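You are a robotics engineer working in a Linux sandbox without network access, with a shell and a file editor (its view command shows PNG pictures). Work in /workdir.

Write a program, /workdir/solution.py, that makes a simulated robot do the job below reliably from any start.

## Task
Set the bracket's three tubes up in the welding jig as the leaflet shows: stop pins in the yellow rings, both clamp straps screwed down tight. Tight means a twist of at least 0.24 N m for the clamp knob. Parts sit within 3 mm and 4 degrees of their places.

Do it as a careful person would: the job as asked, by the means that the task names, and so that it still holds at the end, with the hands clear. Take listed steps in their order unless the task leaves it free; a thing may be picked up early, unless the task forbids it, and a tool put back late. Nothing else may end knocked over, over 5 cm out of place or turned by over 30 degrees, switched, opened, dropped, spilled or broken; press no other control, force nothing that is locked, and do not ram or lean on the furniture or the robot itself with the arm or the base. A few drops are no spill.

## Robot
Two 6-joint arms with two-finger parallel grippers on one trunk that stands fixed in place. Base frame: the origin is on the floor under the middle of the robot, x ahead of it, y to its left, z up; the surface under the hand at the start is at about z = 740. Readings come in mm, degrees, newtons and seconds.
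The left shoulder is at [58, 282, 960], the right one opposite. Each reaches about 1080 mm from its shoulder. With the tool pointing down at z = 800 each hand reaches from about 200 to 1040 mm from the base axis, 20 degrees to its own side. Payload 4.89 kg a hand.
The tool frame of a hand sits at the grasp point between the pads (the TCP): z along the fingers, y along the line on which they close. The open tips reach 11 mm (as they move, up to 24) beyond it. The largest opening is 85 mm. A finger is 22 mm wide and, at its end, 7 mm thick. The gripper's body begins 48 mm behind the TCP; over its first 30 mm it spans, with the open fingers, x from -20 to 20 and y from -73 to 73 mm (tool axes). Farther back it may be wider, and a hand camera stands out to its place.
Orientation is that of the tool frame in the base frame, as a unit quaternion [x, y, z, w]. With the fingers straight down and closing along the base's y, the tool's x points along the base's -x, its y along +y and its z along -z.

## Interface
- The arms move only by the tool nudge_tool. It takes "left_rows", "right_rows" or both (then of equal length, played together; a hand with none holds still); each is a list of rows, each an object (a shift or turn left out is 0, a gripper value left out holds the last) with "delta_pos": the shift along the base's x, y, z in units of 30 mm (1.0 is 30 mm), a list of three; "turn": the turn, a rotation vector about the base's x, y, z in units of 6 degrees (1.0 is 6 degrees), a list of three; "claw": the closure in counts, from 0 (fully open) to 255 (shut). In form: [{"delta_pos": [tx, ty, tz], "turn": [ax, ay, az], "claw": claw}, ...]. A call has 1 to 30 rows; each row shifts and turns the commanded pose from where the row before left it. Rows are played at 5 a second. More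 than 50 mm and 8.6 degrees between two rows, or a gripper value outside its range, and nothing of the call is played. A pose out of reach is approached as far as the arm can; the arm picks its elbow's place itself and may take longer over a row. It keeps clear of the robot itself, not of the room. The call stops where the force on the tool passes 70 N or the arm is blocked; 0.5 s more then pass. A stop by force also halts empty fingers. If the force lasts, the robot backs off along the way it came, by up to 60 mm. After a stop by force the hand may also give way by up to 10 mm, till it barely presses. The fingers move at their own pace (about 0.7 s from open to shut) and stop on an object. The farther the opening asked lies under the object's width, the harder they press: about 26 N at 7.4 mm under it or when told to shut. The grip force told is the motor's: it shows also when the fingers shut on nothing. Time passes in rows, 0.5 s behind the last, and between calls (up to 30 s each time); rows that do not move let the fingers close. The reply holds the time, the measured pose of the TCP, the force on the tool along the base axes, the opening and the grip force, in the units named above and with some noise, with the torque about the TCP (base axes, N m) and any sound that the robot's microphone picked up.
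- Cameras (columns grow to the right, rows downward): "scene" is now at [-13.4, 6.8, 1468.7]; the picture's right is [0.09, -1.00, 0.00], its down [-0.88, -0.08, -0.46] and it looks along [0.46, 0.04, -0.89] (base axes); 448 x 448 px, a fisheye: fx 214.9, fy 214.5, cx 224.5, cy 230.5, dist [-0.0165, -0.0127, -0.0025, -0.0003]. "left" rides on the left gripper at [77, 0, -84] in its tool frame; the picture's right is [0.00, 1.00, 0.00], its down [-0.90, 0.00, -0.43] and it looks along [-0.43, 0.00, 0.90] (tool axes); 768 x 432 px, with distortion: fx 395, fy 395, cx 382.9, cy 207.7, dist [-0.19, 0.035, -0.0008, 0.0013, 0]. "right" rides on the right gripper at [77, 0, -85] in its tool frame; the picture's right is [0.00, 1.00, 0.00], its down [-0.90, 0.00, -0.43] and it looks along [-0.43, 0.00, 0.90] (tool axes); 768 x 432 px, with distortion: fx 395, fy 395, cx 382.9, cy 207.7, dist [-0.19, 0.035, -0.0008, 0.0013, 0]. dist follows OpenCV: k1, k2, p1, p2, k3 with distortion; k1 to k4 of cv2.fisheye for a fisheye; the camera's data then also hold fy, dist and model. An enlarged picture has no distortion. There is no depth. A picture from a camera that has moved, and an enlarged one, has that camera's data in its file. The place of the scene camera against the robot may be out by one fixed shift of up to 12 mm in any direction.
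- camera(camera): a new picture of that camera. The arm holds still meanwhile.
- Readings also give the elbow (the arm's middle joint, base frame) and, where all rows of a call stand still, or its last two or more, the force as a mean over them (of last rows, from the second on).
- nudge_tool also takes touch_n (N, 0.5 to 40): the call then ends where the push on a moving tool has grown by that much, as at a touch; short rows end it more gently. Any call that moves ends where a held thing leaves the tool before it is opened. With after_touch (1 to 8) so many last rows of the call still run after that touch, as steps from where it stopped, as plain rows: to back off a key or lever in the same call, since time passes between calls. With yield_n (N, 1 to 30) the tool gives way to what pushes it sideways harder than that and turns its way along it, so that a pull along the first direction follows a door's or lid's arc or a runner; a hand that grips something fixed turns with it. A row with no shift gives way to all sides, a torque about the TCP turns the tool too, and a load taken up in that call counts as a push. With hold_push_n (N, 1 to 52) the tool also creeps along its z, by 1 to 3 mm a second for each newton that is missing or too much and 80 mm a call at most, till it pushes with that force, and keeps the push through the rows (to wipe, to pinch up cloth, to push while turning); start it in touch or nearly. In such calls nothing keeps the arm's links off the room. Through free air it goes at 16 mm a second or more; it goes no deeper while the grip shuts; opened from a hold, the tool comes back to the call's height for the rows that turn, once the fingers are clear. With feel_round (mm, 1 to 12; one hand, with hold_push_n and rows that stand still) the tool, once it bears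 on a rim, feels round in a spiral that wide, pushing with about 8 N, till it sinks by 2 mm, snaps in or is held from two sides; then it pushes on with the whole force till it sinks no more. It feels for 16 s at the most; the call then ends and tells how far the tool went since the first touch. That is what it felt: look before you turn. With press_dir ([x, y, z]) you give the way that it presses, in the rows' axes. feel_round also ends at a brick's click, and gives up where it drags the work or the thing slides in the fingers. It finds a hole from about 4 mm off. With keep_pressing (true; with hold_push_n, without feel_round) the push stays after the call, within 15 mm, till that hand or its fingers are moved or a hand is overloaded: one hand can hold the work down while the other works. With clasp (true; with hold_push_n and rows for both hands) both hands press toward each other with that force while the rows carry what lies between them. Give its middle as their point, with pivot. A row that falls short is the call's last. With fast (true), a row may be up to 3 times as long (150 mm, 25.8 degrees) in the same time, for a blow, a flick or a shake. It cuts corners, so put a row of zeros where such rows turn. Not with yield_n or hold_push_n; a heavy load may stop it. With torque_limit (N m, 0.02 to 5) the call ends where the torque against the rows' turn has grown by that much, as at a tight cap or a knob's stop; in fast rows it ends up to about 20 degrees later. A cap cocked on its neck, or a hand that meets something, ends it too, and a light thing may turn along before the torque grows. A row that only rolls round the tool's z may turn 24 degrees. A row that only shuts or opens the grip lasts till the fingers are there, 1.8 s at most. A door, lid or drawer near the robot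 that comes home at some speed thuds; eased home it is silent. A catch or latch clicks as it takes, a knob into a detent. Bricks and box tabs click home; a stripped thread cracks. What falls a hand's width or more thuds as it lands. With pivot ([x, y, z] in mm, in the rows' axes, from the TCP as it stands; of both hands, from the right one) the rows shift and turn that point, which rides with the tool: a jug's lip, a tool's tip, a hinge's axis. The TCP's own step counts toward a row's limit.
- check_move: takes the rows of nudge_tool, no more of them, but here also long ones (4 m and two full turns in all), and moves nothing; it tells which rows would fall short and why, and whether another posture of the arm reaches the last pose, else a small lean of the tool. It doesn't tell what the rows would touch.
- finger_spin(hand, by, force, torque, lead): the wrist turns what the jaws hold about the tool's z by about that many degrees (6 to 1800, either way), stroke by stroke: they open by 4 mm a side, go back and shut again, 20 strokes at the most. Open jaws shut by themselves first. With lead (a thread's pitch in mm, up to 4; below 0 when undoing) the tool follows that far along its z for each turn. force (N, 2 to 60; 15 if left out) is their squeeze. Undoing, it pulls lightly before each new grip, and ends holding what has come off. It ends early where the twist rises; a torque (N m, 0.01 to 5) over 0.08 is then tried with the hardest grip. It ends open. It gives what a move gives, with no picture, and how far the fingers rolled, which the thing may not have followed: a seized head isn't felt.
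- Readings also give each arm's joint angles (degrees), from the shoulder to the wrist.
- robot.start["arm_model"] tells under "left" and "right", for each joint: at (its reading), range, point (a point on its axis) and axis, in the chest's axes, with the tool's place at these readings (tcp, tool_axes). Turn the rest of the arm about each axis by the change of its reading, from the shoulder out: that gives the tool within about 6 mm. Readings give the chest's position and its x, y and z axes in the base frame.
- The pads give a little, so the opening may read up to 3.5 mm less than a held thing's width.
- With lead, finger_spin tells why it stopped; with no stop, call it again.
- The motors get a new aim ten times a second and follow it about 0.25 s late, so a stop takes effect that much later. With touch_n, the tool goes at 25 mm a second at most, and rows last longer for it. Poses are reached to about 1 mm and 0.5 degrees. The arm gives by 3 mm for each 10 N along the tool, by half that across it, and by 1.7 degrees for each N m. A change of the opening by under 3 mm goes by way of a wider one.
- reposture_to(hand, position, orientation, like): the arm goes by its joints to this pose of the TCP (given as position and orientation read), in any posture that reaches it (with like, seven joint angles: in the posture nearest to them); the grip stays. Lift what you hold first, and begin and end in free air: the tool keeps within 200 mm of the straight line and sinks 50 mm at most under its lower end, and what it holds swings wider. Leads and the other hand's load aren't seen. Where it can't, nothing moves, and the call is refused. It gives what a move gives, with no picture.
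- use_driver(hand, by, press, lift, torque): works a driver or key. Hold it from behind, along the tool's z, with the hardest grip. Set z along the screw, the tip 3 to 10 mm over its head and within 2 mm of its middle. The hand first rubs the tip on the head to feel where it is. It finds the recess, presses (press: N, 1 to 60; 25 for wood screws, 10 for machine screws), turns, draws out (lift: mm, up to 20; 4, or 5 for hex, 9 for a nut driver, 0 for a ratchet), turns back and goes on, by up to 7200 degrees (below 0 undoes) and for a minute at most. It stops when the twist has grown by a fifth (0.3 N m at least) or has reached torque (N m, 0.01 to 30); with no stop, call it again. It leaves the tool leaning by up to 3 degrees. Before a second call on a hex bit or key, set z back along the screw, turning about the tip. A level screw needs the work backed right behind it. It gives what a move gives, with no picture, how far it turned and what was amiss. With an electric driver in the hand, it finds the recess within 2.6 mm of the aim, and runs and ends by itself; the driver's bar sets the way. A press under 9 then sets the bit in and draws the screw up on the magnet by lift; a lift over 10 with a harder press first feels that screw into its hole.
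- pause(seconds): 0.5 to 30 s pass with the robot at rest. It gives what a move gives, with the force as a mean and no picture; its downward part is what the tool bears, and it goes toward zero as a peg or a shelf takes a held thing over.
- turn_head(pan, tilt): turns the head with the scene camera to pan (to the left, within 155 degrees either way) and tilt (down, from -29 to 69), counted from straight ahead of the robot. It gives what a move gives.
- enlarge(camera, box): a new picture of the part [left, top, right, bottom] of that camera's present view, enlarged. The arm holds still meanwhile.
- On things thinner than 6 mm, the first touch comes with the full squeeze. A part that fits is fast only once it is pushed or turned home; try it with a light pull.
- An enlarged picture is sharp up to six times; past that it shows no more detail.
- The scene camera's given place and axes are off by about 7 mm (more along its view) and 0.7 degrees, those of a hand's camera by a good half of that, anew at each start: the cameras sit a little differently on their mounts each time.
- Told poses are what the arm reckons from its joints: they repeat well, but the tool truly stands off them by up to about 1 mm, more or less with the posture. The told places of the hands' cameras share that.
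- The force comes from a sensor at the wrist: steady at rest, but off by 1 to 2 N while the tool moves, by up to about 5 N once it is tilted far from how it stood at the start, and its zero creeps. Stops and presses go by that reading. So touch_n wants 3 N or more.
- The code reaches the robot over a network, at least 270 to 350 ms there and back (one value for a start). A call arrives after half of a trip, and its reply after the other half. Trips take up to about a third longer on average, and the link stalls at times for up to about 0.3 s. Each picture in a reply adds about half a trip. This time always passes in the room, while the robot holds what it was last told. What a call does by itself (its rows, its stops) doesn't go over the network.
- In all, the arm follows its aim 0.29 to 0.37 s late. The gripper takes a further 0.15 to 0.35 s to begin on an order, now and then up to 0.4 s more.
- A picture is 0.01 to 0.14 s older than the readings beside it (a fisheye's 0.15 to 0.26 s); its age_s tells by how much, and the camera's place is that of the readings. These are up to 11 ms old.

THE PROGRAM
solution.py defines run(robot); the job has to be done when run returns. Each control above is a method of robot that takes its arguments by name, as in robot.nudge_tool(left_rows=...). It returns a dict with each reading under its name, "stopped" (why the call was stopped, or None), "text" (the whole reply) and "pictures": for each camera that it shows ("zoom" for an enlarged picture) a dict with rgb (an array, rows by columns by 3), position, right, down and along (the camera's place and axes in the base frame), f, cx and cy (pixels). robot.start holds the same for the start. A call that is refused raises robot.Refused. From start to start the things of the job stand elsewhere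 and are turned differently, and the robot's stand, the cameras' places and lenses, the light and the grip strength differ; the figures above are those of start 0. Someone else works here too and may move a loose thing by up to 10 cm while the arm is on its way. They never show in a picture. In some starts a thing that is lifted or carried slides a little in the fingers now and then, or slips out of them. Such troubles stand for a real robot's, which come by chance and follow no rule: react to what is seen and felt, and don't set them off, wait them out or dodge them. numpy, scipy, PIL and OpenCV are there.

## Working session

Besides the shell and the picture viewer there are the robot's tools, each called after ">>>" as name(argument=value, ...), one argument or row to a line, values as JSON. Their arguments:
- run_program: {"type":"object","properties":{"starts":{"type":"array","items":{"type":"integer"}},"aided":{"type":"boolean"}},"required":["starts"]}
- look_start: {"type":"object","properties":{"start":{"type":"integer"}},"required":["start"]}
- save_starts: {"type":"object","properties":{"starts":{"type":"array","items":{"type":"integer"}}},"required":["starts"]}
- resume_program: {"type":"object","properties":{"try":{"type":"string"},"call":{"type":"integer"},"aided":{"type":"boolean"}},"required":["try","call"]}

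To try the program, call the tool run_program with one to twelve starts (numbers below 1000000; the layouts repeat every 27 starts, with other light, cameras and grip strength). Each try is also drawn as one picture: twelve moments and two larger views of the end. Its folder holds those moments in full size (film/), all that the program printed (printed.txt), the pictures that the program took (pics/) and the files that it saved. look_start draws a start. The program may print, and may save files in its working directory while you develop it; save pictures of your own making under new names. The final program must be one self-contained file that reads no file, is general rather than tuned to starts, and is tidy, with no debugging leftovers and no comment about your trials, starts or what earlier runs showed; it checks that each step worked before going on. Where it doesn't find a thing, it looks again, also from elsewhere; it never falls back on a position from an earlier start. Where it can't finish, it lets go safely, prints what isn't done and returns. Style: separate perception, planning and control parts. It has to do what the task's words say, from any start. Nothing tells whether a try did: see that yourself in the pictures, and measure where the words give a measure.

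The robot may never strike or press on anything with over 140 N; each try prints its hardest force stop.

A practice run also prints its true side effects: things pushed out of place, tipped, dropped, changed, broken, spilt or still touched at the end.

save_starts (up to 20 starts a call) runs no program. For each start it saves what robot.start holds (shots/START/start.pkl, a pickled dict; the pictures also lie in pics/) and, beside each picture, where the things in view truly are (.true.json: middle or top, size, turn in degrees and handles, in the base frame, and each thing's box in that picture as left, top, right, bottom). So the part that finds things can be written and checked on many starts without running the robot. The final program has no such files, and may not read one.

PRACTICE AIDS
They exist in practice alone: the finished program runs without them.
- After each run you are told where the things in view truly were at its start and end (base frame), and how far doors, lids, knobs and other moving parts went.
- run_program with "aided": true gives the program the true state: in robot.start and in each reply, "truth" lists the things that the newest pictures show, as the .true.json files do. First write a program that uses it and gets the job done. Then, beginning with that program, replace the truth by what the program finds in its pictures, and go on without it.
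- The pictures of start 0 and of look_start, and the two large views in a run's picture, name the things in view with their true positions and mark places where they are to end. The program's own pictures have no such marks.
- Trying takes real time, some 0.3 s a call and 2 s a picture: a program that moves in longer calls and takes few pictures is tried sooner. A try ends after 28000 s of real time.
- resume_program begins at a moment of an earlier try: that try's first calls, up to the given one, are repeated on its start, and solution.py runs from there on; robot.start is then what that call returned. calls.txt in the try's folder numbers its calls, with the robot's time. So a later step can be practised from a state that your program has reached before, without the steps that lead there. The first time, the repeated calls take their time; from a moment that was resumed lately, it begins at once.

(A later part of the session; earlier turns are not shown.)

```bash
cd /workdir && cat src/e_plan.py
```

```text
# ======================================================================================
# Planning: grasps, places to look from, and ways to get there
# ======================================================================================

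APPROACH = 70.0
CLEAR_LEVEL = 78.0


def gaps(points, needs, solids, within=20.0):
    """The room left between the points and each solid that is near them."""
    low, high = points.min(0) - within, points.max(0) + within
    found = []
    for solid in solids:
        if (solid.high > low).all() and (solid.low < high).all():
            near = ((points > solid.low - within) & (points < solid.high + within)).all(1)
            if near.any():
                found.append((solid.distance(points[near]) - needs[near]).min())
    return np.array(found)


def hand_gaps(tools, opening, solids):
    points, needs = hand_skin(round(opening))
    return gaps(np.vstack([apply(tool, points) for tool in tools]), np.tile(needs, len(tools)), solids)


def crowding(tool, kind, pose, opening, solids):
    """The cost of how near the hand comes to things as it closes in on a part or leaves it."""
    closed = hand_gaps([tool], kind.width, solids)
    if (closed < 0.6).any():
        return np.inf
    swept = [tool @ shift(0, 0, -back) for back in (0, 15, 35, APPROACH)]
    room = np.r_[closed, hand_gaps(swept, opening, solids), hand_gaps(swept[:1], 50, [s.at(pose) for s in kind.body]) + 2]
    return np.inf if (room < 0.6).any() else float(np.sum(np.maximum(5 - room, 0) ** 2) / 8)


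def strain(arm, tools):
    """The cost of each tool pose for the arm; infinite where it is out of reach."""
    postures = arm.postures(tools)
    lean = np.degrees(np.arccos(np.clip(-tools[..., 2, 2], -1, 1)))
    roll = np.abs(postures[..., 5])
    across = -np.sign(arm.shoulder[1]) * tools[..., 1, 3]
    cost = ((lean / 22) ** 2 + (np.maximum(30 - arm.spare_reach(postures), 0) / 12) ** 2
            + roll / 200 + (np.maximum(roll - 150, 0) / 12) ** 2 + (np.maximum(across - 150, 0) / 80) ** 2)
    return np.where(arm.reaches(tools) & (across < 340), cost, np.inf)


@lru_cache(maxsize=None)
def holds(kind):
    """Ways to hold a kind of part, as the tool's poses in the part's frame, and their costs."""
    tip = finger_tip(kind.width)
    options = []
    if kind.round:
        seats = [(1, 8, 0.0), (1, 3, 1.0), (8, 6, 0.7)] if kind is PIN else [(5, 7, 0.0), (5, 3, 1.0)]
        for (height, depth, cost), tilt, flip in product(seats, range(0, 91, 10), (0, 180)):
            hold = shift(0, 0, height) @ turn("y", tilt) @ turn("z", flip) @ FINGERS_DOWN @ shift(0, 0, depth - tip)
            options.append((hold, cost))
    else:
        length, _, top = kind.points.max(0)
        pad = corners(np.linspace(-11, 11, 12), [0], np.linspace(tip - 38, tip, 39))
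        floors = [(-5, 0.0), (1.2, 0.3)] if kind is STRAP else [(3, 0.0), (9, 1.5)]
        for (floor, cost), tilt, flip in product(floors, range(-60, 61, 10), (0, 180)):
            hold = turn("y", tilt) @ turn("z", flip) @ FINGERS_DOWN
            hold = moved(hold, UP * (floor - top - apply(hold, pad)[:, 2].min()))
            touching = apply(hold, pad)[np.abs(apply(hold, pad)[:, 2]) <= top]
            for offset in (0, 7, -7, 14, -14, 24, -24, 36, -36, 50, -50):
                if abs(offset) < 0.5 * length:
                    options.append((moved(hold, (offset - touching[:, 0].mean(), 0, 0)),
                                    cost + 60 / len(touching) + (offset / 15) ** 2))
    return np.array([hold for hold, _ in options]), np.array([cost for _, cost in options])


def equivalents(kind, pose):
    """The poses in which the part fills the same space, each with a cost of nothing."""
    if kind.round:
        if abs(pose[2, 2]) < 0.7:
            pose = pose @ turn("z", heading(inverse(pose)[:2, 2]))
        return [(pose @ turn("z", spin), 0.0) for spin in range(0, 360, 15)]
    pose = max((pose @ twin for twin in kind.twins), key=lambda twin: twin[2, 2])
    return [(pose @ turn("z", spin), 0.0) for spin in ((0,) if kind is BRACE else (0, 180))]


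@dataclass
class Transfer:
    """One hand's taking of a part from `source` to `target`."""
    hand: str
    hold: np.ndarray
    source: np.ndarray
    target: np.ndarray
    opening: float
    cost: float
    final: bool = True


def lifted(scene, kind, pose):
    """The part raised straight up until it is clear of all that stands on the jig."""
    return moved(pose, UP * max(scene.jig[2, 3] + CLEAR_LEVEL - apply(pose, kind.points)[:, 2].min(), 0))


def plan_transfer(scene, arms, part, sources, targets, limit=60.0):
    """The cheapest direct transfer, or None; sources and targets are (pose, cost) pairs."""
    kind, solids = part.kind, scene.obstacles(part)
    grips, grip_costs = holds(kind)
    best = None

    def strains(arm, options):
        poses = np.array([pose for pose, _ in options])
        rises = np.array([lifted(scene, kind, pose) for pose in poses])
        tools = poses[None] @ grips[:, None]
        free = arm.reaches(tools @ shift(0, 0, -APPROACH)) & arm.reaches((0.5 * (poses + rises))[None] @ grips[:, None])
        return np.where(free, strain(arm, tools) + [cost for _, cost in options], np.inf)

    def cheapest(grip, options, costs, openings, bound):
        choice = (bound, None, None)
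        for index in np.argsort(costs):
            for opening, extra in openings:
                if costs[index] + extra < choice[0]:
                    pose = options[index][0]
                    cost = costs[index] + extra + crowding(pose @ grip, kind, pose, kind.width + opening, solids)
                    choice = min(choice, (cost, pose, kind.width + opening), key=lambda entry: entry[0])
        return choice

    for hand, arm in arms.items():
        taking, putting = strains(arm, sources), strains(arm, targets)
        least = grip_costs + taking.min(1) + putting.min(1)
        for i in np.argsort(least):
            if least[i] >= limit:
                break
            take, source, opening = cheapest(grips[i], sources, taking[i], [(14, 0.0), (7, 2.0)],
                                             limit - grip_costs[i] - putting[i].min())
            if source is not None:
                put, target, _ = cheapest(grips[i], targets, putting[i], [(8, 0.0)], limit - grip_costs[i] - take)
                if target is not None:
                    limit = grip_costs[i] + take + put
                    best = Transfer(hand, grips[i], source, target, opening, limit)
    return best


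def free_spots(scene, part):
    """Poses for the part on clear bench, handy ones first."""
    solids = scene.obstacles(part)[1:]
    rest = set_on(part.kind, frame(axes=levelled(part.kind, part.pose)[:3, :3]), scene.jig[2, 3] + BENCH_LEVEL)
    places = apply(scene.jig, corners(np.arange(-170, 140, 30), np.arange(-480, 481, 30), [0])) * [1, 1, 0]
    order = np.linalg.norm(places[:, :2] - part.centre[:2], axis=1) + 2 * np.maximum(places[:, 0] - 800, 0)
    upright = part.kind.round and rest[2, 2] > 0.7
    for place in places[np.argsort(order)]:
        poses = [moved(turn("z", yaw) @ rest, place) for yaw in ((0,) if upright else range(0, 360, 45))]
        poses = [pose for pose in poses if (BENCH.distance(apply(inverse(scene.jig) @ shift(0, 0, -25) @ pose, part.kind.points)) < 30).all()
                 and apply(inverse(scene.jig) @ pose, part.kind.points)[:, 0].min() > BENCH.low[0] + 20
                 and not (gaps(apply(pose, part.kind.skin), np.zeros(len(part.kind.skin)), solids, 30) < 28).any()]
        if poses:
            yield poses


def spare_places(scene, part):
    """Targets for a part that only has to get out of the way."""
    return [option for spot in islice(free_spots(scene, part), 0, 24, 4) for pose in spot for option in equivalents(part.kind, pose)]


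def plan_move(scene, arms, part, targets):
    """The next transfer that brings a part to one of the targets, by way of clear bench if need be."""
    kind = part.kind
    sources = equivalents(kind, part.pose)
    direct = plan_transfer(scene, arms, part, sources, targets)
    if direct is not None and direct.cost < 22:
        return direct
    if lean_of(kind, part.pose) > 5:
        level = set_on(kind, levelled(kind, part.pose), apply(part.pose, kind.points)[:, 2].min())
        sources = sources + [(pose, 3.0) for pose, _ in equivalents(kind, level)]
    best, total = direct, 80.0 if direct is None else direct.cost - 10
    for spot in islice(free_spots(scene, part), 0, 24, 4):
        onward = [(pose, plan_transfer(scene, arms, part, equivalents(kind, pose), targets, 25)) for pose in spot]
        stops = [(twin, plan.cost) for pose, plan in onward if plan is not None for twin, _ in equivalents(kind, pose)]
        first = plan_transfer(scene, arms, part, sources, stops, total) if stops else None
        if first is not None:
            first.final = False
            return first
    return best


def plan_set_down(scene, arm, part, in_hand):
    """A pose on clear bench for a part that is in the hand already."""
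    solids = scene.obstacles()
    for spot in islice(free_spots(scene, part), 40):
        poses = [frame(pose[:3, 3]) @ turn("z", spin) @ frame(axes=pose[:3, :3])
                 for pose in spot for spin in (range(0, 360, 30) if len(spot) == 1 and part.kind.round else (0,))]
        costs = strain(arm, np.array(poses) @ inverse(in_hand))
        best = poses[costs.argmin()]
        if costs.min() < 12 and (hand_gaps([best @ inverse(in_hand)], part.kind.width + 9, solids[1:]) > 4).all():
            return best
    return None


def calibration_poses(arm, jig):
    """Tool poses that show the jig from different sides and with the hand turned differently."""
    bearing, side = heading(jig[:3, 3] - arm.shoulder), np.sign(arm.shoulder[1])
    for yaw, tilt, distance in ((0, 0, 400), (0, 25, 250), (90 * side, -5, 300), (-90 * side, -5, 300), (-150 * side, -35, 330)):
        attitude = turn("z", bearing + yaw) @ turn("y", -tilt) @ FINGERS_DOWN
        camera = attitude @ CAMERA @ turn("x", 7)
        posture = arm.postures(moved(attitude, jig[:3, 3] - distance * camera[:3, 2] - camera[:3, 3]))
        posture[1] -= max(15 - arm.spare_reach(posture), 0)
        yield arm.pose(posture)


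@lru_cache(maxsize=None)
def outlooks():
    """Tool attitudes that put a point well above the fingers in the picture, and the line of sight of each."""
    sight = (CAMERA @ turn("x", 10))[:3, :3]
    directions = [np.eye(4)] + [turn("z", way) @ turn("y", tilt) @ turn("z", -way)
                                for tilt in (12, 22, 32, 42, 52) for way in range(0, 360, 20)]
    cameras = np.array([(way @ turn("z", spin) @ turn("x", 180))[:3, :3] for way in directions for spin in range(0, 360, 15)])
    return np.array([frame(axes=camera @ sight.T) for camera in cameras]), cameras[:, :, 2]


def plan_look(scene, arm, now, points, towards, distance):
    """A tool pose from which the camera sees the points, looking about `towards`; and its cost."""
    tools, sights = outlooks()
    middle = (points.min(0) + points.max(0)) / 2
    options = []
    for stretch in (1.0, 1.3):
        tools = tools.copy()
        tools[:, :3, 3] = middle - stretch * distance * sights - tools[:, :3, :3] @ CAMERA[:3, 3]
        cameras = tools @ CAMERA
        local = (points[None] - cameras[:, None, :3, 3]) @ cameras[:, :3, :3]
        x, y = np.moveaxis(local[..., :2] / np.maximum(local[..., 2:], 1), -1, 0)
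        unseen = np.maximum.reduce([np.abs(x) - 1.0, -y - 0.5, y - 0.14, 0 * x]).mean(1)
        change = np.abs(arm.postures(tools) - arm.postures(now))[:, 3:].sum(1)
        costs = (0.25 * strain(arm, tools) + 60 * unseen + change / 120 + 5 * (stretch - 1)
                 + (np.degrees(np.arccos(np.clip(sights @ towards / norm(towards), -1, 1))) / 8) ** 2)
        options += [(costs[i], tools[i]) for i in np.argsort(costs)[:150] if np.isfinite(costs[i])]
    solids, floor = scene.obstacles(), scene.jig[2, 3] + CLEAR_LEVEL - 15
    for cost, tool in sorted(options, key=lambda option: option[0]):
        if apply(tool, hand_skin(WIDEST)[0])[:, 2].min() > floor and not (hand_gaps([tool], WIDEST, solids) < 15).any():
            return tool, cost
    return None, np.inf


def plan_route(scene, arm, start, end, opening, load=None):
    """Tool poses that lead up, over and down from start to end; `load` is a held part's points in the tool's frame."""
    points, needs = hand_skin(round(opening))
    if load is not None:
        points, needs = np.vstack([points, load]), np.r_[needs, np.zeros(len(load))]
    first, last = arm.postures(start), arm.postures(end)

    def leg(a, b):
        steps = max(norm(arm.pose(a)[:3, 3] - arm.pose(b)[:3, 3]) / 35, np.abs(a - b)[[0, 3, 4, 5]].sum() / 7.5)
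        postures = np.linspace(a, b, int(np.ceil(steps)) + 1)[1:]
        postures[:, 1] -= np.maximum(3 - arm.spare_reach(postures), 0)
        return [arm.pose(posture) for posture in postures]

    hang = max(pose[2, 3] - apply(pose, points)[:, 2].min() for pose in [start] + leg(first, last))
    cruise = scene.jig[2, 3] + CLEAR_LEVEL + hang
    for back, rise in ((0, 0), (50, 0), (100, 30), (200, 60), (300, 150)):
        stations = [first, first.copy(), first.copy(), last.copy(), last.copy(), last]
        for station in stations[1:5]:
            station[2] = max(station[2], cruise + rise)
        for station in stations[2:4]:
            station[1] = min(station[1], max(station[1] - back, 520))
        route = [pose for a, b in zip(stations, stations[1:]) for pose in leg(a, b)]
        least = min([12.0, *(min(gaps(apply(pose, points), needs, [scene.leaflet]), default=12) - 2 for pose in (start, end))])
        if all((gaps(apply(pose, points), needs, [scene.leaflet]) >= least).all() for pose in route):
            return route[:-1] + [end]
    return None


@dataclass
class Stroke:
    """A hand's grip on a knob in the knob's frame, and the turns about the stud between which it can screw."""
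    hand: str
    hold: np.ndarray
    first: float
    last: float


def plan_stroke(scene, arms, knob):
    """The longest stroke with the most upright hand; far studs need the hand to lean."""
    solids, spins = scene.obstacles(knob), np.arange(360, -360, -6)
    options = []
    for (hand, arm), tilt, flip in product(arms.items(), range(0, 41, 5), (0, 180)):
        hold = shift(0, 0, 5) @ turn("y", tilt) @ turn("z", flip) @ FINGERS_DOWN @ shift(0, 0, 7 - finger_tip(KNOB.width))
        tools = np.array([frame(knob.centre) @ turn("z", spin) @ hold for spin in spins])
        free = arm.reaches(tools, 12, 8) & arm.reaches(tools @ shift(0, 0, -APPROACH))
        edges = np.flatnonzero(np.diff(np.r_[0, free, 0]))
        for begin, end in zip(edges[::2], edges[1::2] - 1):
            if end - begin >= 8:
                options.append((tilt / 5 + 40 / (end - begin) + strain(arm, tools[begin:end]).mean() / 4,
                                tools[begin:end + 1:3], Stroke(hand, hold, spins[begin], spins[end])))
    for _, tools, stroke in sorted(options, key=lambda option: option[0]):
        if not (hand_gaps([moved(tool, -7 * UP) for tool in tools], KNOB.width + 12, solids) < 2).any():
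            return stroke
    return None
```

```bash
cd /workdir && cat src/f_control.py
```

```text
# ======================================================================================
# Control: moving, feeling, gripping and screwing
# ======================================================================================

TWIST_AIMED_AT, TWIST_ENOUGH = 0.42, 0.30
THREAD_PITCH = 1.25


class Mishap(Exception):
    """Something did not go as planned; the job looks again and has another try."""


class Link:
    """The robot and its newest readings."""

    def __init__(self, robot):
        self.robot, self.readings = robot, robot.start

    def nudge(self, hand, rows, **options):
        try:
            self.readings = self.robot.nudge_tool(**{hand + "_rows": rows}, **options)
        except self.robot.Refused as refusal:
            raise Mishap(f"a move was refused ({refusal})") from refusal
        return self.readings["stopped"]


class Arm:
    def __init__(self, link, name):
        self.link, self.name = link, name
        start = link.robot.start
        self.kinematics = Kinematics(start["arm_model"][name], np.array(start["chest position"]))
        self.mount, self.wood = np.eye(4), None
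        self.load, self.gripping = None, False
        self.aim = self.pose

    def reading(self, name):
        return np.array(self.link.readings[f"{self.name}_{name}"], float)

    @property
    def pose(self):
        return frame(self.reading("position"), Rotation.from_quat(self.reading("orientation")).as_matrix())

    @property
    def opening(self):
        return float(self.reading("gripper_width"))

    def look(self):
        picture = self.link.robot.camera(camera=self.name)["pictures"][self.name]
        return View(picture, self.mount, self.pose, self.opening, self.wood)

    def play(self, rows, **options):
        """Plays the rows and returns why they were stopped, if they were."""
        stopped = None
        while rows and not stopped:
            stopped, rows = self.link.nudge(self.name, rows[:30], **options), rows[30:]
            if stopped:
                self.aim = self.pose
            if self.load is not None and not self.load.held:
                raise Mishap(f"the {self.load.kind.name} slipped out of the fingers")
        return stopped

    def rows_along(self, poses, stride):
        """The rows that lead the arm's aim along the poses."""
        rows = []
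        for pose in poses:
            offset, rotation = difference(self.aim, pose)
            count = int(max(norm(offset) // stride, norm(rotation) // 8.4)) + 1
            rows += [{"delta_pos": list(offset / count / 30), "turn": list(rotation / count / 6)}] * count
            self.aim = pose
        return rows

    def follow(self, poses, opening=None):
        """Goes through free air along the poses."""
        rows = self.rows_along(poses, 40) + [{}]
        if opening is not None:
            rows[0] = {**rows[0], "claw": claw_for(opening)}
        stopped = self.play(rows)
        offset, rotation = difference(self.pose, poses[-1])
        if norm(offset) > 1.5 or norm(rotation) > 1.5:
            self.aim = self.pose
        if stopped or norm(offset) > 8 or norm(rotation) > 4:
            raise Mishap(f"the {self.name} arm did not get where it should ({stopped or 'it fell short'})")

    def settle(self, pose):
        """Goes to the pose and takes out what error is left."""
        for tolerance in (0.5, 0.8):
            offset, rotation = difference(self.pose, pose)
            if norm(offset) > tolerance or norm(rotation) > tolerance:
                self.aim = self.pose
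                self.follow([pose])

    def feel(self, pose, force=5.0, creep=0.0):
        """Goes slowly toward the pose, creeping over the last `creep` mm; tells whether it touched something."""
        way = norm(difference(self.aim, pose)[0])
        rows = self.rows_along([between(self.aim, pose, 1 - creep / way)], 4) if way > creep else []
        rows += self.rows_along([pose], 1.4) if creep else []
        return bool(self.play(rows, touch_n=force))

    def feel_round(self, radius):
        self.play([{}] * 3, hold_push_n=7, feel_round=radius, press_dir=[0, 0, -1])
        self.aim = self.pose

    def set_opening(self, opening):
        self.gripping = opening == 0
        self.play([{"claw": claw_for(opening)}])

    def twist_about(self, centre):
        """The torque on the hand about the upright line through the centre."""
        lever = (self.pose[:3, 3] - centre) / 1000
        return float((self.reading("torque") + np.cross(lever, self.reading("wrist_force")))[2])


def claw_for(opening):
    return int(np.clip(round(255 - 3 * opening), 0, 255))


class Load:
    """A part in a hand."""

    def __init__(self, arm, kind, pose):
        self.arm, self.kind, self.grip = arm, kind, arm.opening
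        self.pose = pose

    @property
    def pose(self):
        return self.arm.pose @ self.in_hand

    @pose.setter
    def pose(self, pose):
        self.in_hand = inverse(self.arm.pose) @ pose

    @property
    def held(self):
        return self.arm.opening > max(self.grip - 12, 4)

    def tool_for(self, pose):
        return pose @ inverse(self.in_hand)

    def settle(self, pose):
        self.arm.settle(self.tool_for(pose))

    def feel(self, pose, force=5.0, creep=30.0):
        return self.arm.feel(self.tool_for(pose), force, creep)

    def height_over(self, pose):
        return self.pose[2, 3] - pose[2, 3]


def close_in(arm, kind, tool):
    """Brings the open fingers along their length to either side of a part."""
    arm.settle(tool @ shift(0, 0, -APPROACH))
    if arm.feel(tool, 4.0):
        if (tool[:3, 3] - arm.pose[:3, 3]) @ tool[:3, 2] > 3:
            raise Mishap(f"the fingers met something on their way to the {kind.name}")
        arm.follow([moved(arm.pose, 0.7 * UP)])


def take(arm, kind, tool, pose, least_width):
    """Grips a part that is at `pose` when the tool is at `tool`, and eases it up."""
    arm.set_opening(0)
    if not least_width <= arm.opening <= kind.width + 4:
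        raise Mishap(f"the fingers shut to {arm.opening:.0f} mm, which is not the {kind.name}")
    across = arm.pose[:3, 1]
    arm.load = Load(arm, kind, moved(pose, across * (across @ (arm.pose[:3, 3] - tool[:3, 3]))))
    if arm.feel(moved(arm.pose, 16 * UP), 15.0):
        raise Mishap(f"the {kind.name} does not come up freely")


def let_go(arm):
    """Opens the fingers a little and draws them back along their length."""
    arm.load = None
    if arm.gripping:
        arm.set_opening(max(arm.opening, 25) + 9)
    arm.feel(arm.pose @ shift(0, 0, -25), 10.0)
    arm.follow([arm.pose @ shift(0, 0, -30)])


def set_down(load, pose):
    """Lowers the part onto the bench."""
    if not load.feel(moved(pose, -15 * UP), creep=22):
        raise Mishap(f"the {load.kind.name} found no support")


def lower_tube(load, goal, aside):
    """Lowers a tube onto the jig beside its place; one that hangs askew is pressed level."""
    load.settle(moved(goal, aside + 40 * UP))
    load.feel(moved(goal, aside - 8 * UP), 6.0, creep=14)
    if load.height_over(goal) > 2.5:
        load.feel(moved(goal, aside - 3 * UP), 14.0)


def slide_home(load, goal, jig):
    """Slides a tube against its stops both ways."""
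    ways = [jig[:3, 0], jig[:3, 1]][::-1 if load.kind is SHORT else 1]
    for way, clear in zip(ways, (0.6 * UP, -0.8 * ways[0])):
        load.settle(frame(load.pose[:3, 3] + clear, goal[:3, :3]))
        ahead = (goal[:3, 3] - load.pose[:3, 3]) @ way
        if not load.feel(moved(load.pose, (max(ahead, 0) + 14) * way), 7.0):
            raise Mishap(f"the {load.kind.name} met no stop")
    load.feel(moved(load.pose, 4 * sum(ways)), 10.0)
    load.feel(moved(load.pose, -2 * UP), 4.0)


def insert(load, goal, aside, free_height):
    """Lowers a pin into its hole, or a strap or knob over its stud; they meet at `free_height` over the goal."""
    start = moved(goal, (free_height + 6) * UP)
    if load.feel(moved(start, aside), creep=0):
        raise Mishap(f"the {load.kind.name} came down on something")
    if np.any(aside):
        load.feel(start, 8.0)
    load.settle(start)
    load.feel(moved(goal, -2 * UP), creep=40)
    if load.height_over(goal) > 3:
        load.arm.feel_round(4)


class Screwing:
    """A hand at work on a knob that stands on its stud; the open fingers are round the knob at first."""

    def __init__(self, arm, stroke, centre):
        self.arm, self.stroke, self.centre = arm, stroke, centre
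        self.hold, self.spin = stroke.hold, (stroke.first + stroke.last) / 2
        self.turned, self.idle_twist = 0.0, 0.0

    def arc(self, end, pitch):
        spins = np.linspace(self.spin, end, int(abs(end - self.spin) // 8) + 2)[1:]
        return [frame(self.centre + UP * pitch * (spin - self.spin) / 360) @ turn("z", spin) @ self.hold for spin in spins]

    def regrip(self):
        """Goes back with open fingers and grips anew; the knob's lobes set the hand a little off its axis."""
        arm = self.arm
        arm.set_opening(KNOB.width + 11)
        self.hold = self.stroke.hold
        arm.follow(self.arc(self.stroke.first, 0))
        self.spin, self.idle_twist = self.stroke.first, arm.twist_about(self.centre)
        arm.set_opening(0)
        if abs(arm.opening - KNOB.width) > 4:
            raise Mishap("the fingers missed the knob")
        self.hold = self.hold @ shift(0, np.clip((inverse(arm.aim) @ arm.pose)[1, 3], -2, 2), 0)

    def advance(self, degrees, **options):
        """Turns the knob on; returns whether that was stopped, and the twist that the knob then takes."""
        if not self.arm.gripping or self.spin - self.stroke.last < 6:
            self.regrip()
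        end = max(self.stroke.last, self.spin - degrees)
        stopped = self.arm.play(self.arm.rows_along(self.arc(end, THREAD_PITCH), 40) + [{}], **options)
        middle = (self.spin + end) / 2
        made = self.spin - middle - wrapped(heading((self.arm.aim @ inverse(self.hold))[:3, 0]) - middle)
        self.spin, self.turned = self.spin - made, self.turned + made
        self.centre = self.centre - UP * THREAD_PITCH * made / 360
        trace(f"turned {self.turned:.0f} torque {self.arm.twist_about(self.centre) - self.idle_twist:.2f} {degrees} {bool(stopped)} F {self.arm.reading('wrist_force')} w {self.arm.opening} dy {(inverse(self.stroke.hold) @ self.hold)[1, 3]:.1f}")
        return bool(stopped), self.arm.twist_about(self.centre) - self.idle_twist

    def tighten(self):
        """Runs the knob down in long strokes, and goes on in small steps once it begins to resist.

        A weak grip skips over the knob's lobes short of the twist aimed at; a lesser one, felt repeatedly, will then do.
        """
        small_steps, twists = 0, []
        while self.turned < 3200:
            stopped, twist_now = self.advance(5) if small_steps else self.advance(220, torque_limit=0.15)
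            if small_steps:
                twists.append(twist_now)
                if twist_now > TWIST_AIMED_AT or sum(felt > TWIST_ENOUGH for felt in twists) >= 6:
                    return
            small_steps = 16 if stopped or twist_now > 0.15 else max(small_steps - 1, 0)
        raise Mishap("the knob turns without getting tight")
```

```bash
cd /workdir && cat src/g_job.py
```

```text
# ======================================================================================
# The job
# ======================================================================================


@dataclass(eq=False)
class Step:
    """A part's place in the jig, and how far aside of it the part is lowered to clear its neighbours."""
    name: str
    kind: Kind
    place: np.ndarray
    aside: tuple = (0, 0, 0)

    def targets(self, jig):
        options = equivalents(self.kind, jig @ self.place)
        if self.kind is LONG:
            options += [(set_on(LONG, frame(pose[:3, 3], turn("y", -lean)[:3, :3] @ pose[:3, :3]), jig[2, 3]), lean)
                        for pose, _ in options for lean in (5, 10, 15)]
        return options


STEPS = [
    Step("stop pin for the long tube", PIN, frame(RINGS[0] + 17.5 * UP)),
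    Step("stop pin for the short tube", PIN, frame(RINGS[1] + 17.5 * UP)),
    Step("long tube", LONG, shift(75, -12.5, 12.5) @ turn("z", 90), (-6, -12, 0)),
    Step("short tube", SHORT, shift(-25, 100, 12.5), (-12, -6, 0)),
    Step("brace", BRACE, shift(18.66, 43.66, 12.5) @ turn("z", -45), (-8, -8, 0)),
    Step("stop pin for the brace", PIN, frame(RINGS[2] + 17.5 * UP), (-2, -2, 0)),
    Step("strap on the long tube", STRAP, CLAMPS[0] @ shift(0, 0, 29)),
    Step("strap on the short tube", STRAP, CLAMPS[1] @ shift(0, 0, 29)),
    Step("knob on the long tube's strap", KNOB, CLAMPS[0] @ shift(0, 0, 52)),
    Step("knob on the short tube's strap", KNOB, CLAMPS[1] @ shift(0, 0, 52)),
]
FREE_HEIGHTS = {PIN: 14.0, STRAP: STUD_TOP - 25, KNOB: STUD_TOP - 40}
SCREWED_DOWN = 7.0
TRIES = 12


class Job:
    def __init__(self, robot):
        link = Link(robot)
        self.arms = {name: Arm(link, name) for name in ("right", "left")}
        self.reach = {name: arm.kinematics for name, arm in self.arms.items()}
        self.arm = self.arms["left"]
        self.scene = Scene(shift(850, 20, 756))
        self.done, self.amiss = {}, set()
        self.last_seen, self.troubled = None, False

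    # ---- getting about

    def travel(self, tool, opening=None):
        arm = self.arm
        load = None if arm.load is None else apply(arm.load.in_hand, arm.load.kind.skin)
        route = plan_route(self.scene, arm.kinematics, arm.pose, tool, max(arm.opening, opening or 0), load)
        if route is None:
            raise Mishap("there is no way past the leaflet")
        arm.follow(route, opening)

    def park(self):
        side = np.sign(self.arm.kinematics.shoulder[1])
        self.travel(moved(FINGERS_DOWN, (560, side * 500, 1080)), WIDEST)

    def stand_back(self):
        side = np.sign(self.arm.kinematics.shoulder[1])
        self.travel(moved(FINGERS_DOWN, (self.scene.jig[0, 3] - 220, side * 60, 1150)), WIDEST)
        return True

    def use(self, hand):
        """Makes this the working arm; the other waits at its side."""
        if self.arm.name != hand:
            self.park()
            self.arm = self.arms[hand]
        return self.arm

    # ---- looking

    def find_jig(self):
        for place in ((680, -60, 1120), (660, 60, 1100), (720, -160, 1100), (760, 0, 1060)):
            self.travel(moved(turn("z", 10) @ FINGERS_DOWN, place), WIDEST)
            view = self.arm.look()
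            jig = match_holes(view, self.scene.jig, (180, 220), range(-20, 21, 2))
            if len(Sighting.of(view, jig).places) >= 8:
                self.scene = Scene(jig)
                return
        raise Mishap("the jig is not to be seen")

    def calibrate_camera(self):
        """Looks at the jig from five sides to learn how the working arm's camera sits; returns the jig and the views."""
        arm, jig = self.arm, self.scene.jig
        sightings = []
        for tool in calibration_poses(arm.kinematics, jig):
            self.travel(tool, WIDEST)
            sightings.append(Sighting.of(arm.look(), jig))
        sightings = [sighting for sighting in sightings if len(sighting.places) >= 6]
        if len(sightings) < 3:
            raise Mishap(f"the {arm.name} camera does not show the jig well enough")
        arm.mount, jig = calibrate(sightings, jig)
        views = [sighting.view for sighting in sightings]
        for view in views:
            view.pose = view.told @ arm.mount
        arm.wood = wood_colour(views, jig)
        for view in views:
            view.wood = arm.wood
        return jig, views

    def get_bearings(self):
        self.use("right")
        self.find_jig()
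        first, views = self.calibrate_camera()
        self.scene = Scene(first)
        self.use("left")
        second, more = self.calibrate_camera()
        self.scene = Scene(between(first, second, 0.5))
        leaflet = find_leaflet(views + more, self.scene.jig)
        trace("jig", self.scene.jig[:3, 3], first[:3, 3] - second[:3, 3], "leaflet", None if leaflet is None else leaflet[:2, 3])
        if leaflet is not None:
            self.scene.leaflet = LEAFLET.at(leaflet)
        self.search(KINDS, apply(self.scene.jig, (0, 500, 0)), rounds=1)
        return True

    def look_over(self, points, distance, across, hand=None):
        """Two views of the points, from either side along `across`."""
        def looks(name):
            plans = [plan_look(self.scene, self.reach[name], self.arms[name].pose, points, side * across - UP, distance)
                     for side in (0.5, -0.5)]
            return sorted(plans, key=lambda plan: plan[1])

        hands = [hand] if hand else list(self.arms)
        hand = min(hands, key=lambda name: sum(cost for _, cost in looks(name)) + 12 * (name != self.arm.name))
        views = []
        for tool, _ in looks(hand):
            if tool is not None:
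                self.use(hand)
                self.travel(tool, WIDEST)
                view = self.arm.look()
                view.pose = self.scene.jig @ inverse(jig_from_here(view, self.scene.jig)) @ view.pose
                views.append(view)
        return views

    def inspect(self, kind, pose, hand=None, aslant=0):
        """Two close views of a part's place, from both its sides."""
        across = turn("z", aslant + (0 if kind.round else heading(pose[:3, 0])))[:3, 1]
        return self.look_over(apply(pose, kind.points), 170 + np.ptp(kind.points[:, 0]) / 5, across, hand)

    def search(self, kinds, near, rounds=2):
        """Looks over the bench piece by piece, from `near` outward, until none of these kinds is missing."""
        centres = apply(self.scene.jig, corners((-90, 150), (-380, 0, 380), [0]))
        centres = sorted(centres, key=lambda centre: norm((centre - near) * [0.3, 1, 0]))
        for across, centre in product([np.array([0, 0.5, 0]), np.array([0.8, 0.3, 0])][:rounds], centres):
            if not set(kinds) & set(self.scene.missing()):
                return
            refresh(self.look_over(centre + corners((-125, 125), (-210, 210), [0]), 380, across), self.scene)
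            trace("search", centre, [(p.kind.name[-5:], p.centre.round().tolist(), round(lean_of(p.kind, p.pose))) for p in self.scene.parts if not p.placed])

    def look_again(self, kind):
        """Finds a part that is no longer where it was: first close by, then all over the bench."""
        near = self.scene.jig[:3, 3] if self.last_seen is None else np.array([*self.last_seen[:2], self.scene.jig[2, 3]])
        if kind in self.scene.missing():
            refresh(self.look_over(near + corners((-90, 90), (-130, 130), [0]), 290, np.array([0, 0.8, 0])), self.scene)
        self.search([kind], near)

    def see_load(self):
        """Looks where the held part truly is, for it may have slid in the fingers; returns the view."""
        load, view = self.arm.load, self.arm.look()
        match = fit_in_hand(view, self.scene, load.kind, load.pose)
        trace("in hand", match.good, round(match.share, 2), *(np.round(v, 1) for v in difference(load.pose, match.pose)), "jig", jig_from_here(view, self.scene.jig)[:3, 3] - self.scene.jig[:3, 3], truth_error(load.kind, match.pose))
        if match.good:
            load.pose = match.pose
        return view

    def sits(self, part):
        """Whether the pictures show a placed part where it should be; a second pair of them has to confirm a no."""
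        return any(is_in_place(self.inspect(part.kind, part.pose, aslant=aslant), self.scene, part) for aslant in (0, 50))

    # ---- handling a part

    def choose(self, parts, targets):
        """Of the loose parts, the one that is easiest to bring to its targets, and the hand for it."""
        plans = {part: plan_move(self.scene, self.reach, part, targets(part)) for part in parts}
        costs = {part: plan.cost + 10 * (not plan.final) + 2 * (plan.hand != self.arm.name)
                 for part, plan in plans.items() if plan is not None}
        part = min(parts, key=lambda part: costs.get(part, np.inf))
        return part, plans[part].hand if part in costs else None

    def pick(self, parts, targets):
        """Takes one of the parts in hand; returns where it is to go, and whether that is one of its targets."""
        part, hand = self.choose(parts, targets)
        self.last_seen = part.centre
        refresh(self.inspect(part.kind, part.pose, hand), self.scene)
        if part not in self.scene.parts:
            raise Mishap(f"the {part.kind.name} is no longer where it was")
        plan = plan_move(self.scene, self.reach, part, targets(part))
        if plan is None:
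            raise Mishap(f"there is no way to grip the {part.kind.name}")
        arm, tool = self.use(plan.hand), plan.source @ plan.hold
        self.travel(tool @ shift(0, 0, -APPROACH), plan.opening)
        match = Fitter([arm.look()], self.scene, part).fit(part.kind, part.pose, [3, 3, 0.5, 0.01, 0.01, 3])
        trace("pick", part.kind.name, part.centre, round(lean_of(part.kind, part.pose)), plan.hand, plan.final, round(plan.cost, 1),
              "tilt", round(angle_between(tool[:3, 2], -UP)), "corr", match.pose[:3, 3] - part.centre, round(match.share, 2), truth_error(part.kind, match.pose))
        if not match.good or norm(match.pose[:3, 3] - part.centre) > 5:
            raise Mishap(f"the {part.kind.name} has been moved")
        target, tool = plan.target @ inverse(plan.source) @ part.pose, match.pose @ inverse(part.pose) @ tool
        close_in(arm, part.kind, tool)
        close = Fitter([arm.look()], self.scene, part).fit(part.kind, match.pose, [2, 2, 0.5, 0.01, 0.01, 2])
        trace("close", close.good, round(close.share, 2), close.seen, close.pose[:3, 3] - match.pose[:3, 3])
        if close.share < 0.45:
            raise Mishap(f"the {part.kind.name} has been moved")
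        self.scene.parts.remove(part)
        take(arm, part.kind, tool, match.pose, part.kind.width - 4 if plan.final else 5)
        return target, plan.final

    def place(self, step, target):
        load, aside = self.arm.load, self.scene.jig[:3, :3] @ step.aside
        self.travel(load.tool_for(lifted(self.scene, step.kind, moved(target, aside))))
        jig = jig_from_here(self.see_load(), self.scene.jig)
        goal = jig @ inverse(self.scene.jig) @ target
        if step.kind.round:
            goal = frame(goal[:3, 3]) @ turn("z", heading(load.pose[:3, 0]))
        load.settle(lifted(self.scene, step.kind, moved(goal, aside)))
        if step.kind in FREE_HEIGHTS:
            insert(load, goal, aside, FREE_HEIGHTS[step.kind])
        else:
            lower_tube(load, goal, aside)
        if load.height_over(goal) > 3:
            self.see_load()
        if load.height_over(goal) > 4.5:
            raise Mishap(f"the {step.kind.name} stuck {load.height_over(goal):.0f} mm over its seat")
        if step.kind not in FREE_HEIGHTS:
            slide_home(load, goal, jig)
        trace("placed", load.pose[:3, 3] - goal[:3, 3], self.arm.reading("wrist_force"))
        let_go(self.arm)

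    def put_aside(self, pose):
        load = self.arm.load
        self.travel(load.tool_for(lifted(self.scene, load.kind, pose)))
        set_down(load, pose)
        rest = set_on(load.kind, levelled(load.kind, load.pose), self.scene.jig[2, 3] + BENCH_LEVEL)
        self.scene.parts.append(Part(load.kind, rest))
        let_go(self.arm)

    def tighten(self, knob):
        stroke = plan_stroke(self.scene, self.reach, knob)
        if stroke is None:
            raise Mishap("neither hand can turn the knob")
        arm = self.use(stroke.hand)
        hold = turn("z", (stroke.first + stroke.last) / 2) @ stroke.hold
        self.travel(frame(knob.centre) @ hold @ shift(0, 0, -APPROACH), KNOB.width + 11)
        centre = apply(jig_from_here(arm.look(), self.scene.jig) @ inverse(self.scene.jig), knob.centre)
        close_in(arm, KNOB, frame(centre) @ hold)
        Screwing(arm, stroke, centre).tighten()
        let_go(arm)

    def recover(self):
        """Gets the working hand empty and clear of things, whatever it was doing."""
        arm, load = self.arm, self.arm.load
        if load is not None:
            self.last_seen = load.pose[:3, 3]
        if load is not None and load.held and not arm.feel(moved(arm.pose, 30 * UP), 15.0):
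            spot = plan_set_down(self.scene, arm.kinematics, Part(load.kind, load.pose), load.in_hand)
            if spot is not None:
                self.put_aside(spot)
                return
            arm.feel(moved(arm.pose, -150 * UP))
        if load is not None or apply(arm.pose, hand_skin(WIDEST)[0])[:, 2].min() < self.scene.jig[2, 3] + CLEAR_LEVEL - 20:
            let_go(arm)

    # ---- the steps

    def fetch(self, step):
        """Makes the next move that brings a part to the step's place; returns the part once it sits there."""
        self.look_again(step.kind)
        strays = self.scene.strays()
        in_the_way = [part for part in strays if part.kind is not step.kind]
        if in_the_way:
            self.put_aside(self.pick(in_the_way, partial(spare_places, self.scene))[0])
            return None
        parts = strays or [part for part in self.scene.parts if part.kind is step.kind and not part.placed]
        if not parts:
            raise Mishap(f"no {step.kind.name} is to be seen")
        target, final = self.pick(parts, lambda part: step.targets(self.scene.jig))
        if not final:
            self.put_aside(target)
            return None
        self.place(step, target)
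        part = Part(step.kind, self.scene.jig @ step.place, placed=True)
        self.scene.parts.append(part)
        self.last_seen = part.centre
        if not self.sits(part):
            self.scene.parts.remove(part)
            raise Mishap(f"the {step.name} does not sit in its place")
        return part

    def do(self, step):
        """Works on the step, and tells whether it is done."""
        if step in self.done:
            return True
        trace("==", step.name, self.arm.link.readings["clock"])
        part = next((part for part in self.scene.parts if part.placed and part not in self.done.values()), None)
        part = part or self.fetch(step)
        if part is None:
            return False
        if step.kind is KNOB:
            self.tighten(part)
            part.pose = moved(self.scene.jig @ step.place, -SCREWED_DOWN * UP)
            if not self.sits(part):
                raise Mishap(f"the {step.name} is tight but not down on its strap")
        self.done[step] = part
        return True

    def resting_on(self, step):
        """The step, and the later ones whose parts would have to come out with its part."""
        steps = [step]
        for later in STEPS[STEPS.index(step) + 1:]:
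            if later in self.done and any(self.done[later].touches(self.done[earlier]) for earlier in steps):
                steps.append(later)
        return steps

    def review(self):
        """Looks over the whole jig, and takes back the steps whose parts have been disturbed."""
        views = self.look_over(apply(self.scene.jig, PLATE.points), 300, np.array([0, 0.7, 0]))
        for step in STEPS:
            if step in self.done and not is_in_place(views, self.scene, self.done[step]) and not self.sits(self.done[step]):
                print(f"Trouble: the {step.name} has been disturbed.")
                self.last_seen, steps = self.done[step].centre, self.resting_on(step)
                if any(later.kind is KNOB for later in steps):
                    self.amiss.add(step)
                else:
                    for later in steps:
                        self.done.pop(later).placed = False
        return True

    def attempt(self, action, *arguments):
        """Repeats an action, clearing up after each mishap, until it tells that it is done or the tries are used up."""
        for _ in range(TRIES):
            try:
                if self.troubled:
                    self.recover()
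                    self.troubled = False
                if action(*arguments):
                    return True
            except Mishap as mishap:
                print(f"Trouble: {mishap}.")
                self.troubled = True
        return False

    def carry_out(self, steps):
        """Does the steps in their order until a review finds them all done."""
        for _ in range(3):
            if not all(self.attempt(self.do, step) for step in steps) or not self.attempt(self.review):
                break
            if all(step in self.done for step in steps):
                return True
        return False

    def run(self):
        if self.attempt(self.get_bearings) and self.carry_out([step for step in STEPS if step.kind is not KNOB]):
            self.carry_out(STEPS)
        self.attempt(self.stand_back)
        undone = [step.name for step in STEPS if step not in self.done or step in self.amiss]
        print("Not done: " + ", ".join(undone) + "." if undone else "The bracket is set up and both knobs are tight.")


def run(robot):
    Job(robot).run()
```

```bash
cd /workdir; ls dev runs; cat dev/devtail.py dev/build.py dev/lib.py dev/ed.py
```

```text
dev:
ba.py
base.py
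bias.py
build.py
calls.py
col.py
d1.py
devtail.py
ed.py
exp1.py
exp2.py
exp3.py
exp4.py
exp_base.py
exp_help.py
geo.py
grip.py
jigs.pkl
jigs.py
knob.py
lib.py
m1.png
m2.png
meas.py
models0.py
mont.py
moves.py
ov.py
p1.py
p2.py
pl.py
q1.py
q2.py
q3.py
q4.py
q5.py
q6.py
reach.py
rel.py
replay.py
scene0.pkl
scene10.pkl
scene14.pkl
scene24.pkl
scene4.pkl
scene6.pkl
slip.py
st.py
sum.py
t1.png
t2.png
tile.py
tk.py
tri.py
truths.py
x0.npy

runs:
002_start1
004_start0
005_start0
006_start0
007_start0
008_start1
008_start11
009_start1
010_start1
011_start1
012_start1
013_start1
014_start0
014_start10
014_start14
014_start24
014_start4
014_start6
015_start1
016_start1
017_start1
017_start2
018_start0
018_start11
018_start4
018_start6
019_start12
019_start13
019_start15
019_start20
019_start23
019_start25
020_start10
020_start14
020_start21
020_start24
020_start26
020_start3
020_start5
020_start8


# ---- development wrapper
import pickle, traceback
np.set_printoptions(suppress=True, linewidth=250, precision=1)
DEV = {"log": [], "out": [], "views": []}
NAMES_ = {'stop pin': PIN, 'clamp knob': KNOB, 'clamp strap': STRAP, 'long leg tube': LONG, 'short leg tube': SHORT, 'mitred brace': BRACE}
def trace(*a):
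    DEV["out"].append(f"[{len(DEV['log'])}] " + " ".join(str(x) for x in a))
    if DEV.get("echo"): print(DEV["out"][-1])
def truth_error(kind, pose):
    c = [t for t in DEV.get("truth") or [] if NAMES_.get(t['name']) is kind]
    if not c: return ""
    X = apply(pose, (0, 0, -7)) if kind is PIN else pose[:3, 3]
    t = min(c, key=lambda t: norm(np.array(t['centre']) - X)); ctr = np.array(t['centre'], float); ctr[2] = np.mean(t['foot_top_z'])
    return f"TRUE-this {ctr - X} yaw {0 if kind.round else wrapped(t['yaw'] - heading(pose[:3, 0]), 180):.0f} tilt {t['tilt']}"
class Recorder:
    def __init__(s, robot): s.r = robot; s.start = robot.start; s.Refused = robot.Refused
    def __getattr__(s, name):
        def call(**kw):
            out = getattr(s.r, name)(**kw)
            if out.get("truth"): DEV["truth"] = out["truth"]
            DEV["log"].append((name, kw, {k: ({c: {a: b for a, b in p.items() if a != "rgb"} for c, p in v.items()} if k == "pictures" else v) for k, v in out.items()}))
            if out.get("stopped") and "force on the tool changed" not in out["stopped"] and "torque" not in out["stopped"]: trace("STOP", out["stopped"][:200])
            return out
        return call
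_print = print
def print(*a):
    if not DEV.get("echo"): trace("PRINT", *a)
    _print(*a)
_look = Arm.look
def _recorded_look(arm, *a, **k):
    view = _look(arm, *a, **k); scene = DEV["job"].scene
    DEV["views"].append((view, dict(call=len(DEV["log"]), hand=arm.name, jig=scene.jig, leaflet=scene.leaflet.points, truth=DEV.get("truth"),
        parts=[(p.kind.name, p.pose.copy(), p.placed) for p in scene.parts], load=arm.load and (arm.load.kind.name, arm.load.pose))))
    for old, _ in DEV["views"][:-14]:
        for key in ("channels", "log_colour", "likeness"): old.__dict__.pop(key, None)
    return view
Arm.look = _recorded_look
def dump_views(path):
    pickle.dump([{**info, **{k: getattr(v, k) for k in ("told", "pose", "focal", "centre", "distortion", "size", "tool", "opening", "wood")}} for v, info in DEV["views"]], open(path, "wb"))
def run(robot):
    try:
        DEV["job"] = Job(Recorder(robot))
        DEV["job"].run()
    except Exception:
        print(traceback.format_exc()[-1200:])
    finally:
        if not DEV.get("echo"):
            open("trace.txt", "w").write("\n".join(DEV["out"]) + "\n")
            pickle.dump(({k: v for k, v in robot.start.items() if k != "pictures"}, DEV["log"]), open("log.pkl", "wb"))
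            dump_views("views.pkl")
import sys,glob,re
src=''.join(open(f).read() for f in sorted(glob.glob('/workdir/src/*.py')))
if 'final' in sys.argv:
    import ast
    drop=set()
    for n in ast.walk(ast.parse(src)):
        if isinstance(n,ast.Expr) and isinstance(n.value,ast.Call) and getattr(n.value.func,'id','')=='trace': drop|=set(range(n.lineno,n.end_lineno+1))
    src=''.join(l for i,l in enumerate(src.splitlines(True),1) if i not in drop)
else:
    src+=open('/workdir/dev/devtail.py').read()
    for a in sys.argv[1:]: src+=open(a).read()
open('/workdir/solution.py','w').write(src); print(len(src.splitlines()),'lines')
import sys,pickle,json,glob,time,os
for f in sorted(glob.glob('/workdir/src/*.py')): exec(compile(open(f).read(),f,'exec'))
np.set_printoptions(suppress=True,linewidth=200,precision=1)
WOOD={}
def load(s,n):
    d=f'/workdir/runs/014_start{s}/'; p=pickle.load(open(d+n+'.pkl','rb')); m,j=pickle.load(open(d+'info.pkl','rb'))['left' if n[0]=='l' else 'right']
    v=View(p,m,p['tool'],p['opening']); k=(s,n[0])
    if k not in WOOD:
        WOOD[k]=None; WOOD[k]=wood_colour([load(s,n[0]+'c%d'%i)[0] for i in range(5)],j)
    v.wood=WOOD[k]
    return v,j,p
def wire(im,v,solid,col=(0,255,255),sc=1,off=(0,0)):
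    P=solid.points; D=np.abs(P@solid.planes[:,:3].T+solid.planes[:,3])<0.02
    for i in range(len(P)):
        for k in range(i):
            if (D[i]&D[k]).sum()>=2:
                X=P[i]+np.linspace(0,1,12)[:,None]*(P[k]-P[i])
                if (((X-v.eye)@v.pose[:3,2])<10).any(): continue
                q=(v.project(X)+0.5-off)*sc-0.5
                cv2.polylines(im,[np.round(q*16).astype(np.int32)],False,col,1,cv2.LINE_AA,4)
def big(v,sc=2): return cv2.resize(v.rgb[:,:,::-1],None,fx=sc,fy=sc,interpolation=cv2.INTER_CUBIC)
def tile(ims,nc,out='/workdir/dev/t1.png'):
    H=max(i.shape[0] for i in ims); W=max(i.shape[1] for i in ims); nr=-(-len(ims)//nc); T=np.zeros((H*nr,W*nc,3),np.uint8)
    for k,i in enumerate(ims): T[k//nc*H:k//nc*H+i.shape[0],k%nc*W:k%nc*W+i.shape[1]]=i if i.ndim==3 else i[...,None]
    cv2.imwrite(out,T)
NAMES={'stop pin':PIN,'clamp knob':KNOB,'clamp strap':STRAP,'long leg tube':LONG,'short leg tube':SHORT,'mitred brace':BRACE}
def true_pose(t):
    k=NAMES[t['name']]; c=np.array(t['centre'],float)
    if 'foot_top_z' in t and not t['tilt']: c[2]=np.mean(t['foot_top_z'])
    P=frame(c)@turn('z',t['yaw'])
    if k is PIN: P=P@shift(0,0,7)
    return k,P
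def sil(v,solids,pose=np.eye(4)):
    m=np.zeros(v.rgb.shape[:2],np.uint8)
    for s in solids:
        X=apply(pose,s.skin(30) if norm(s.high-s.low)>60 else s.points)
        if (((X-v.eye)@v.pose[:3,2])<10).any(): continue
        cv2.fillConvexPoly(m,cv2.convexHull(np.round(v.project(X)).astype(np.int32)),1)
    return m
def draw(im,v,kind,pose,sc=1,col=(255,0,255)):
    P,N,_=silhouette(kind,pose,v); q=(v.project(P)+0.5)*sc-0.5
    for x in q[v.inside(v.project(P))]: cv2.circle(im,tuple(np.round(x*16).astype(int).tolist()),10,col,-1,cv2.LINE_AA,4)
def err(part,truth):
    c=[(t,*true_pose(t)) for t in truth if NAMES.get(t['name']) is part.kind]
    X=apply(part.pose,(0,0,-7)) if part.kind is PIN else part.centre
    t,k,P=min(c,key=lambda e:norm(np.array(e[0]['centre'])-X)); ctr=np.array(t['centre'],float); ctr[2]=np.mean(t['foot_top_z'])
    lean=angle_between(part.pose[:3,2],UP); dy=wrapped(heading(part.pose[:3,0])-t['yaw']+18*(k is KNOB),{PIN:1e-9,KNOB:72,BRACE:360}.get(k,180))
    return f"{k.name[-5:]} {X-ctr} dyaw {dy:.1f} lean {lean:.0f}/{t['tilt']}"
def trace(*a): print(*a)
def truth_error(*a): return ''
BYNAME={k.name:k for k in KINDS}
class Run:
    def __init__(s,d):
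        s.d=d if d[0]=='/' else '/workdir/runs/'+d; s.info=pickle.load(open(s.d+'/views.pkl','rb'))
        s.pics=[f for f in sorted(glob.glob(s.d+'/pics/*.png')) if '/000_' not in f]
        s.calls=[i['call'] for i in s.info]
    def view(s,call):
        n=s.calls.index(call); i=s.info[n]; v=View.__new__(View)
        v.rgb=cv2.imread(s.pics[n])[:,:,::-1].copy()
        for k in ("told","pose","focal","centre","distortion","size","tool","opening","wood"): setattr(v,k,i[k])
        v.info=i
        return v
    def scene(s,call):
        i=s.info[s.calls.index(call)]; sc=Scene(i['jig']); sc.leaflet=Solid(i['leaflet']); sc.parts=[Part(BYNAME[n],p.copy(),pl) for n,p,pl in i['parts']]
        return sc
    def before(s,call,n=2): return [c for c in s.calls if c<=call][-n:]
def sub(p,*pairs):
    p='/workdir/src/'+p; s=open(p).read()
    for a,b in zip(pairs[::2],pairs[1::2]):
        assert s.count(a)==1,(p,s.count(a),a)
        s=s.replace(a,b)
    open(p,'w').write(s)
```

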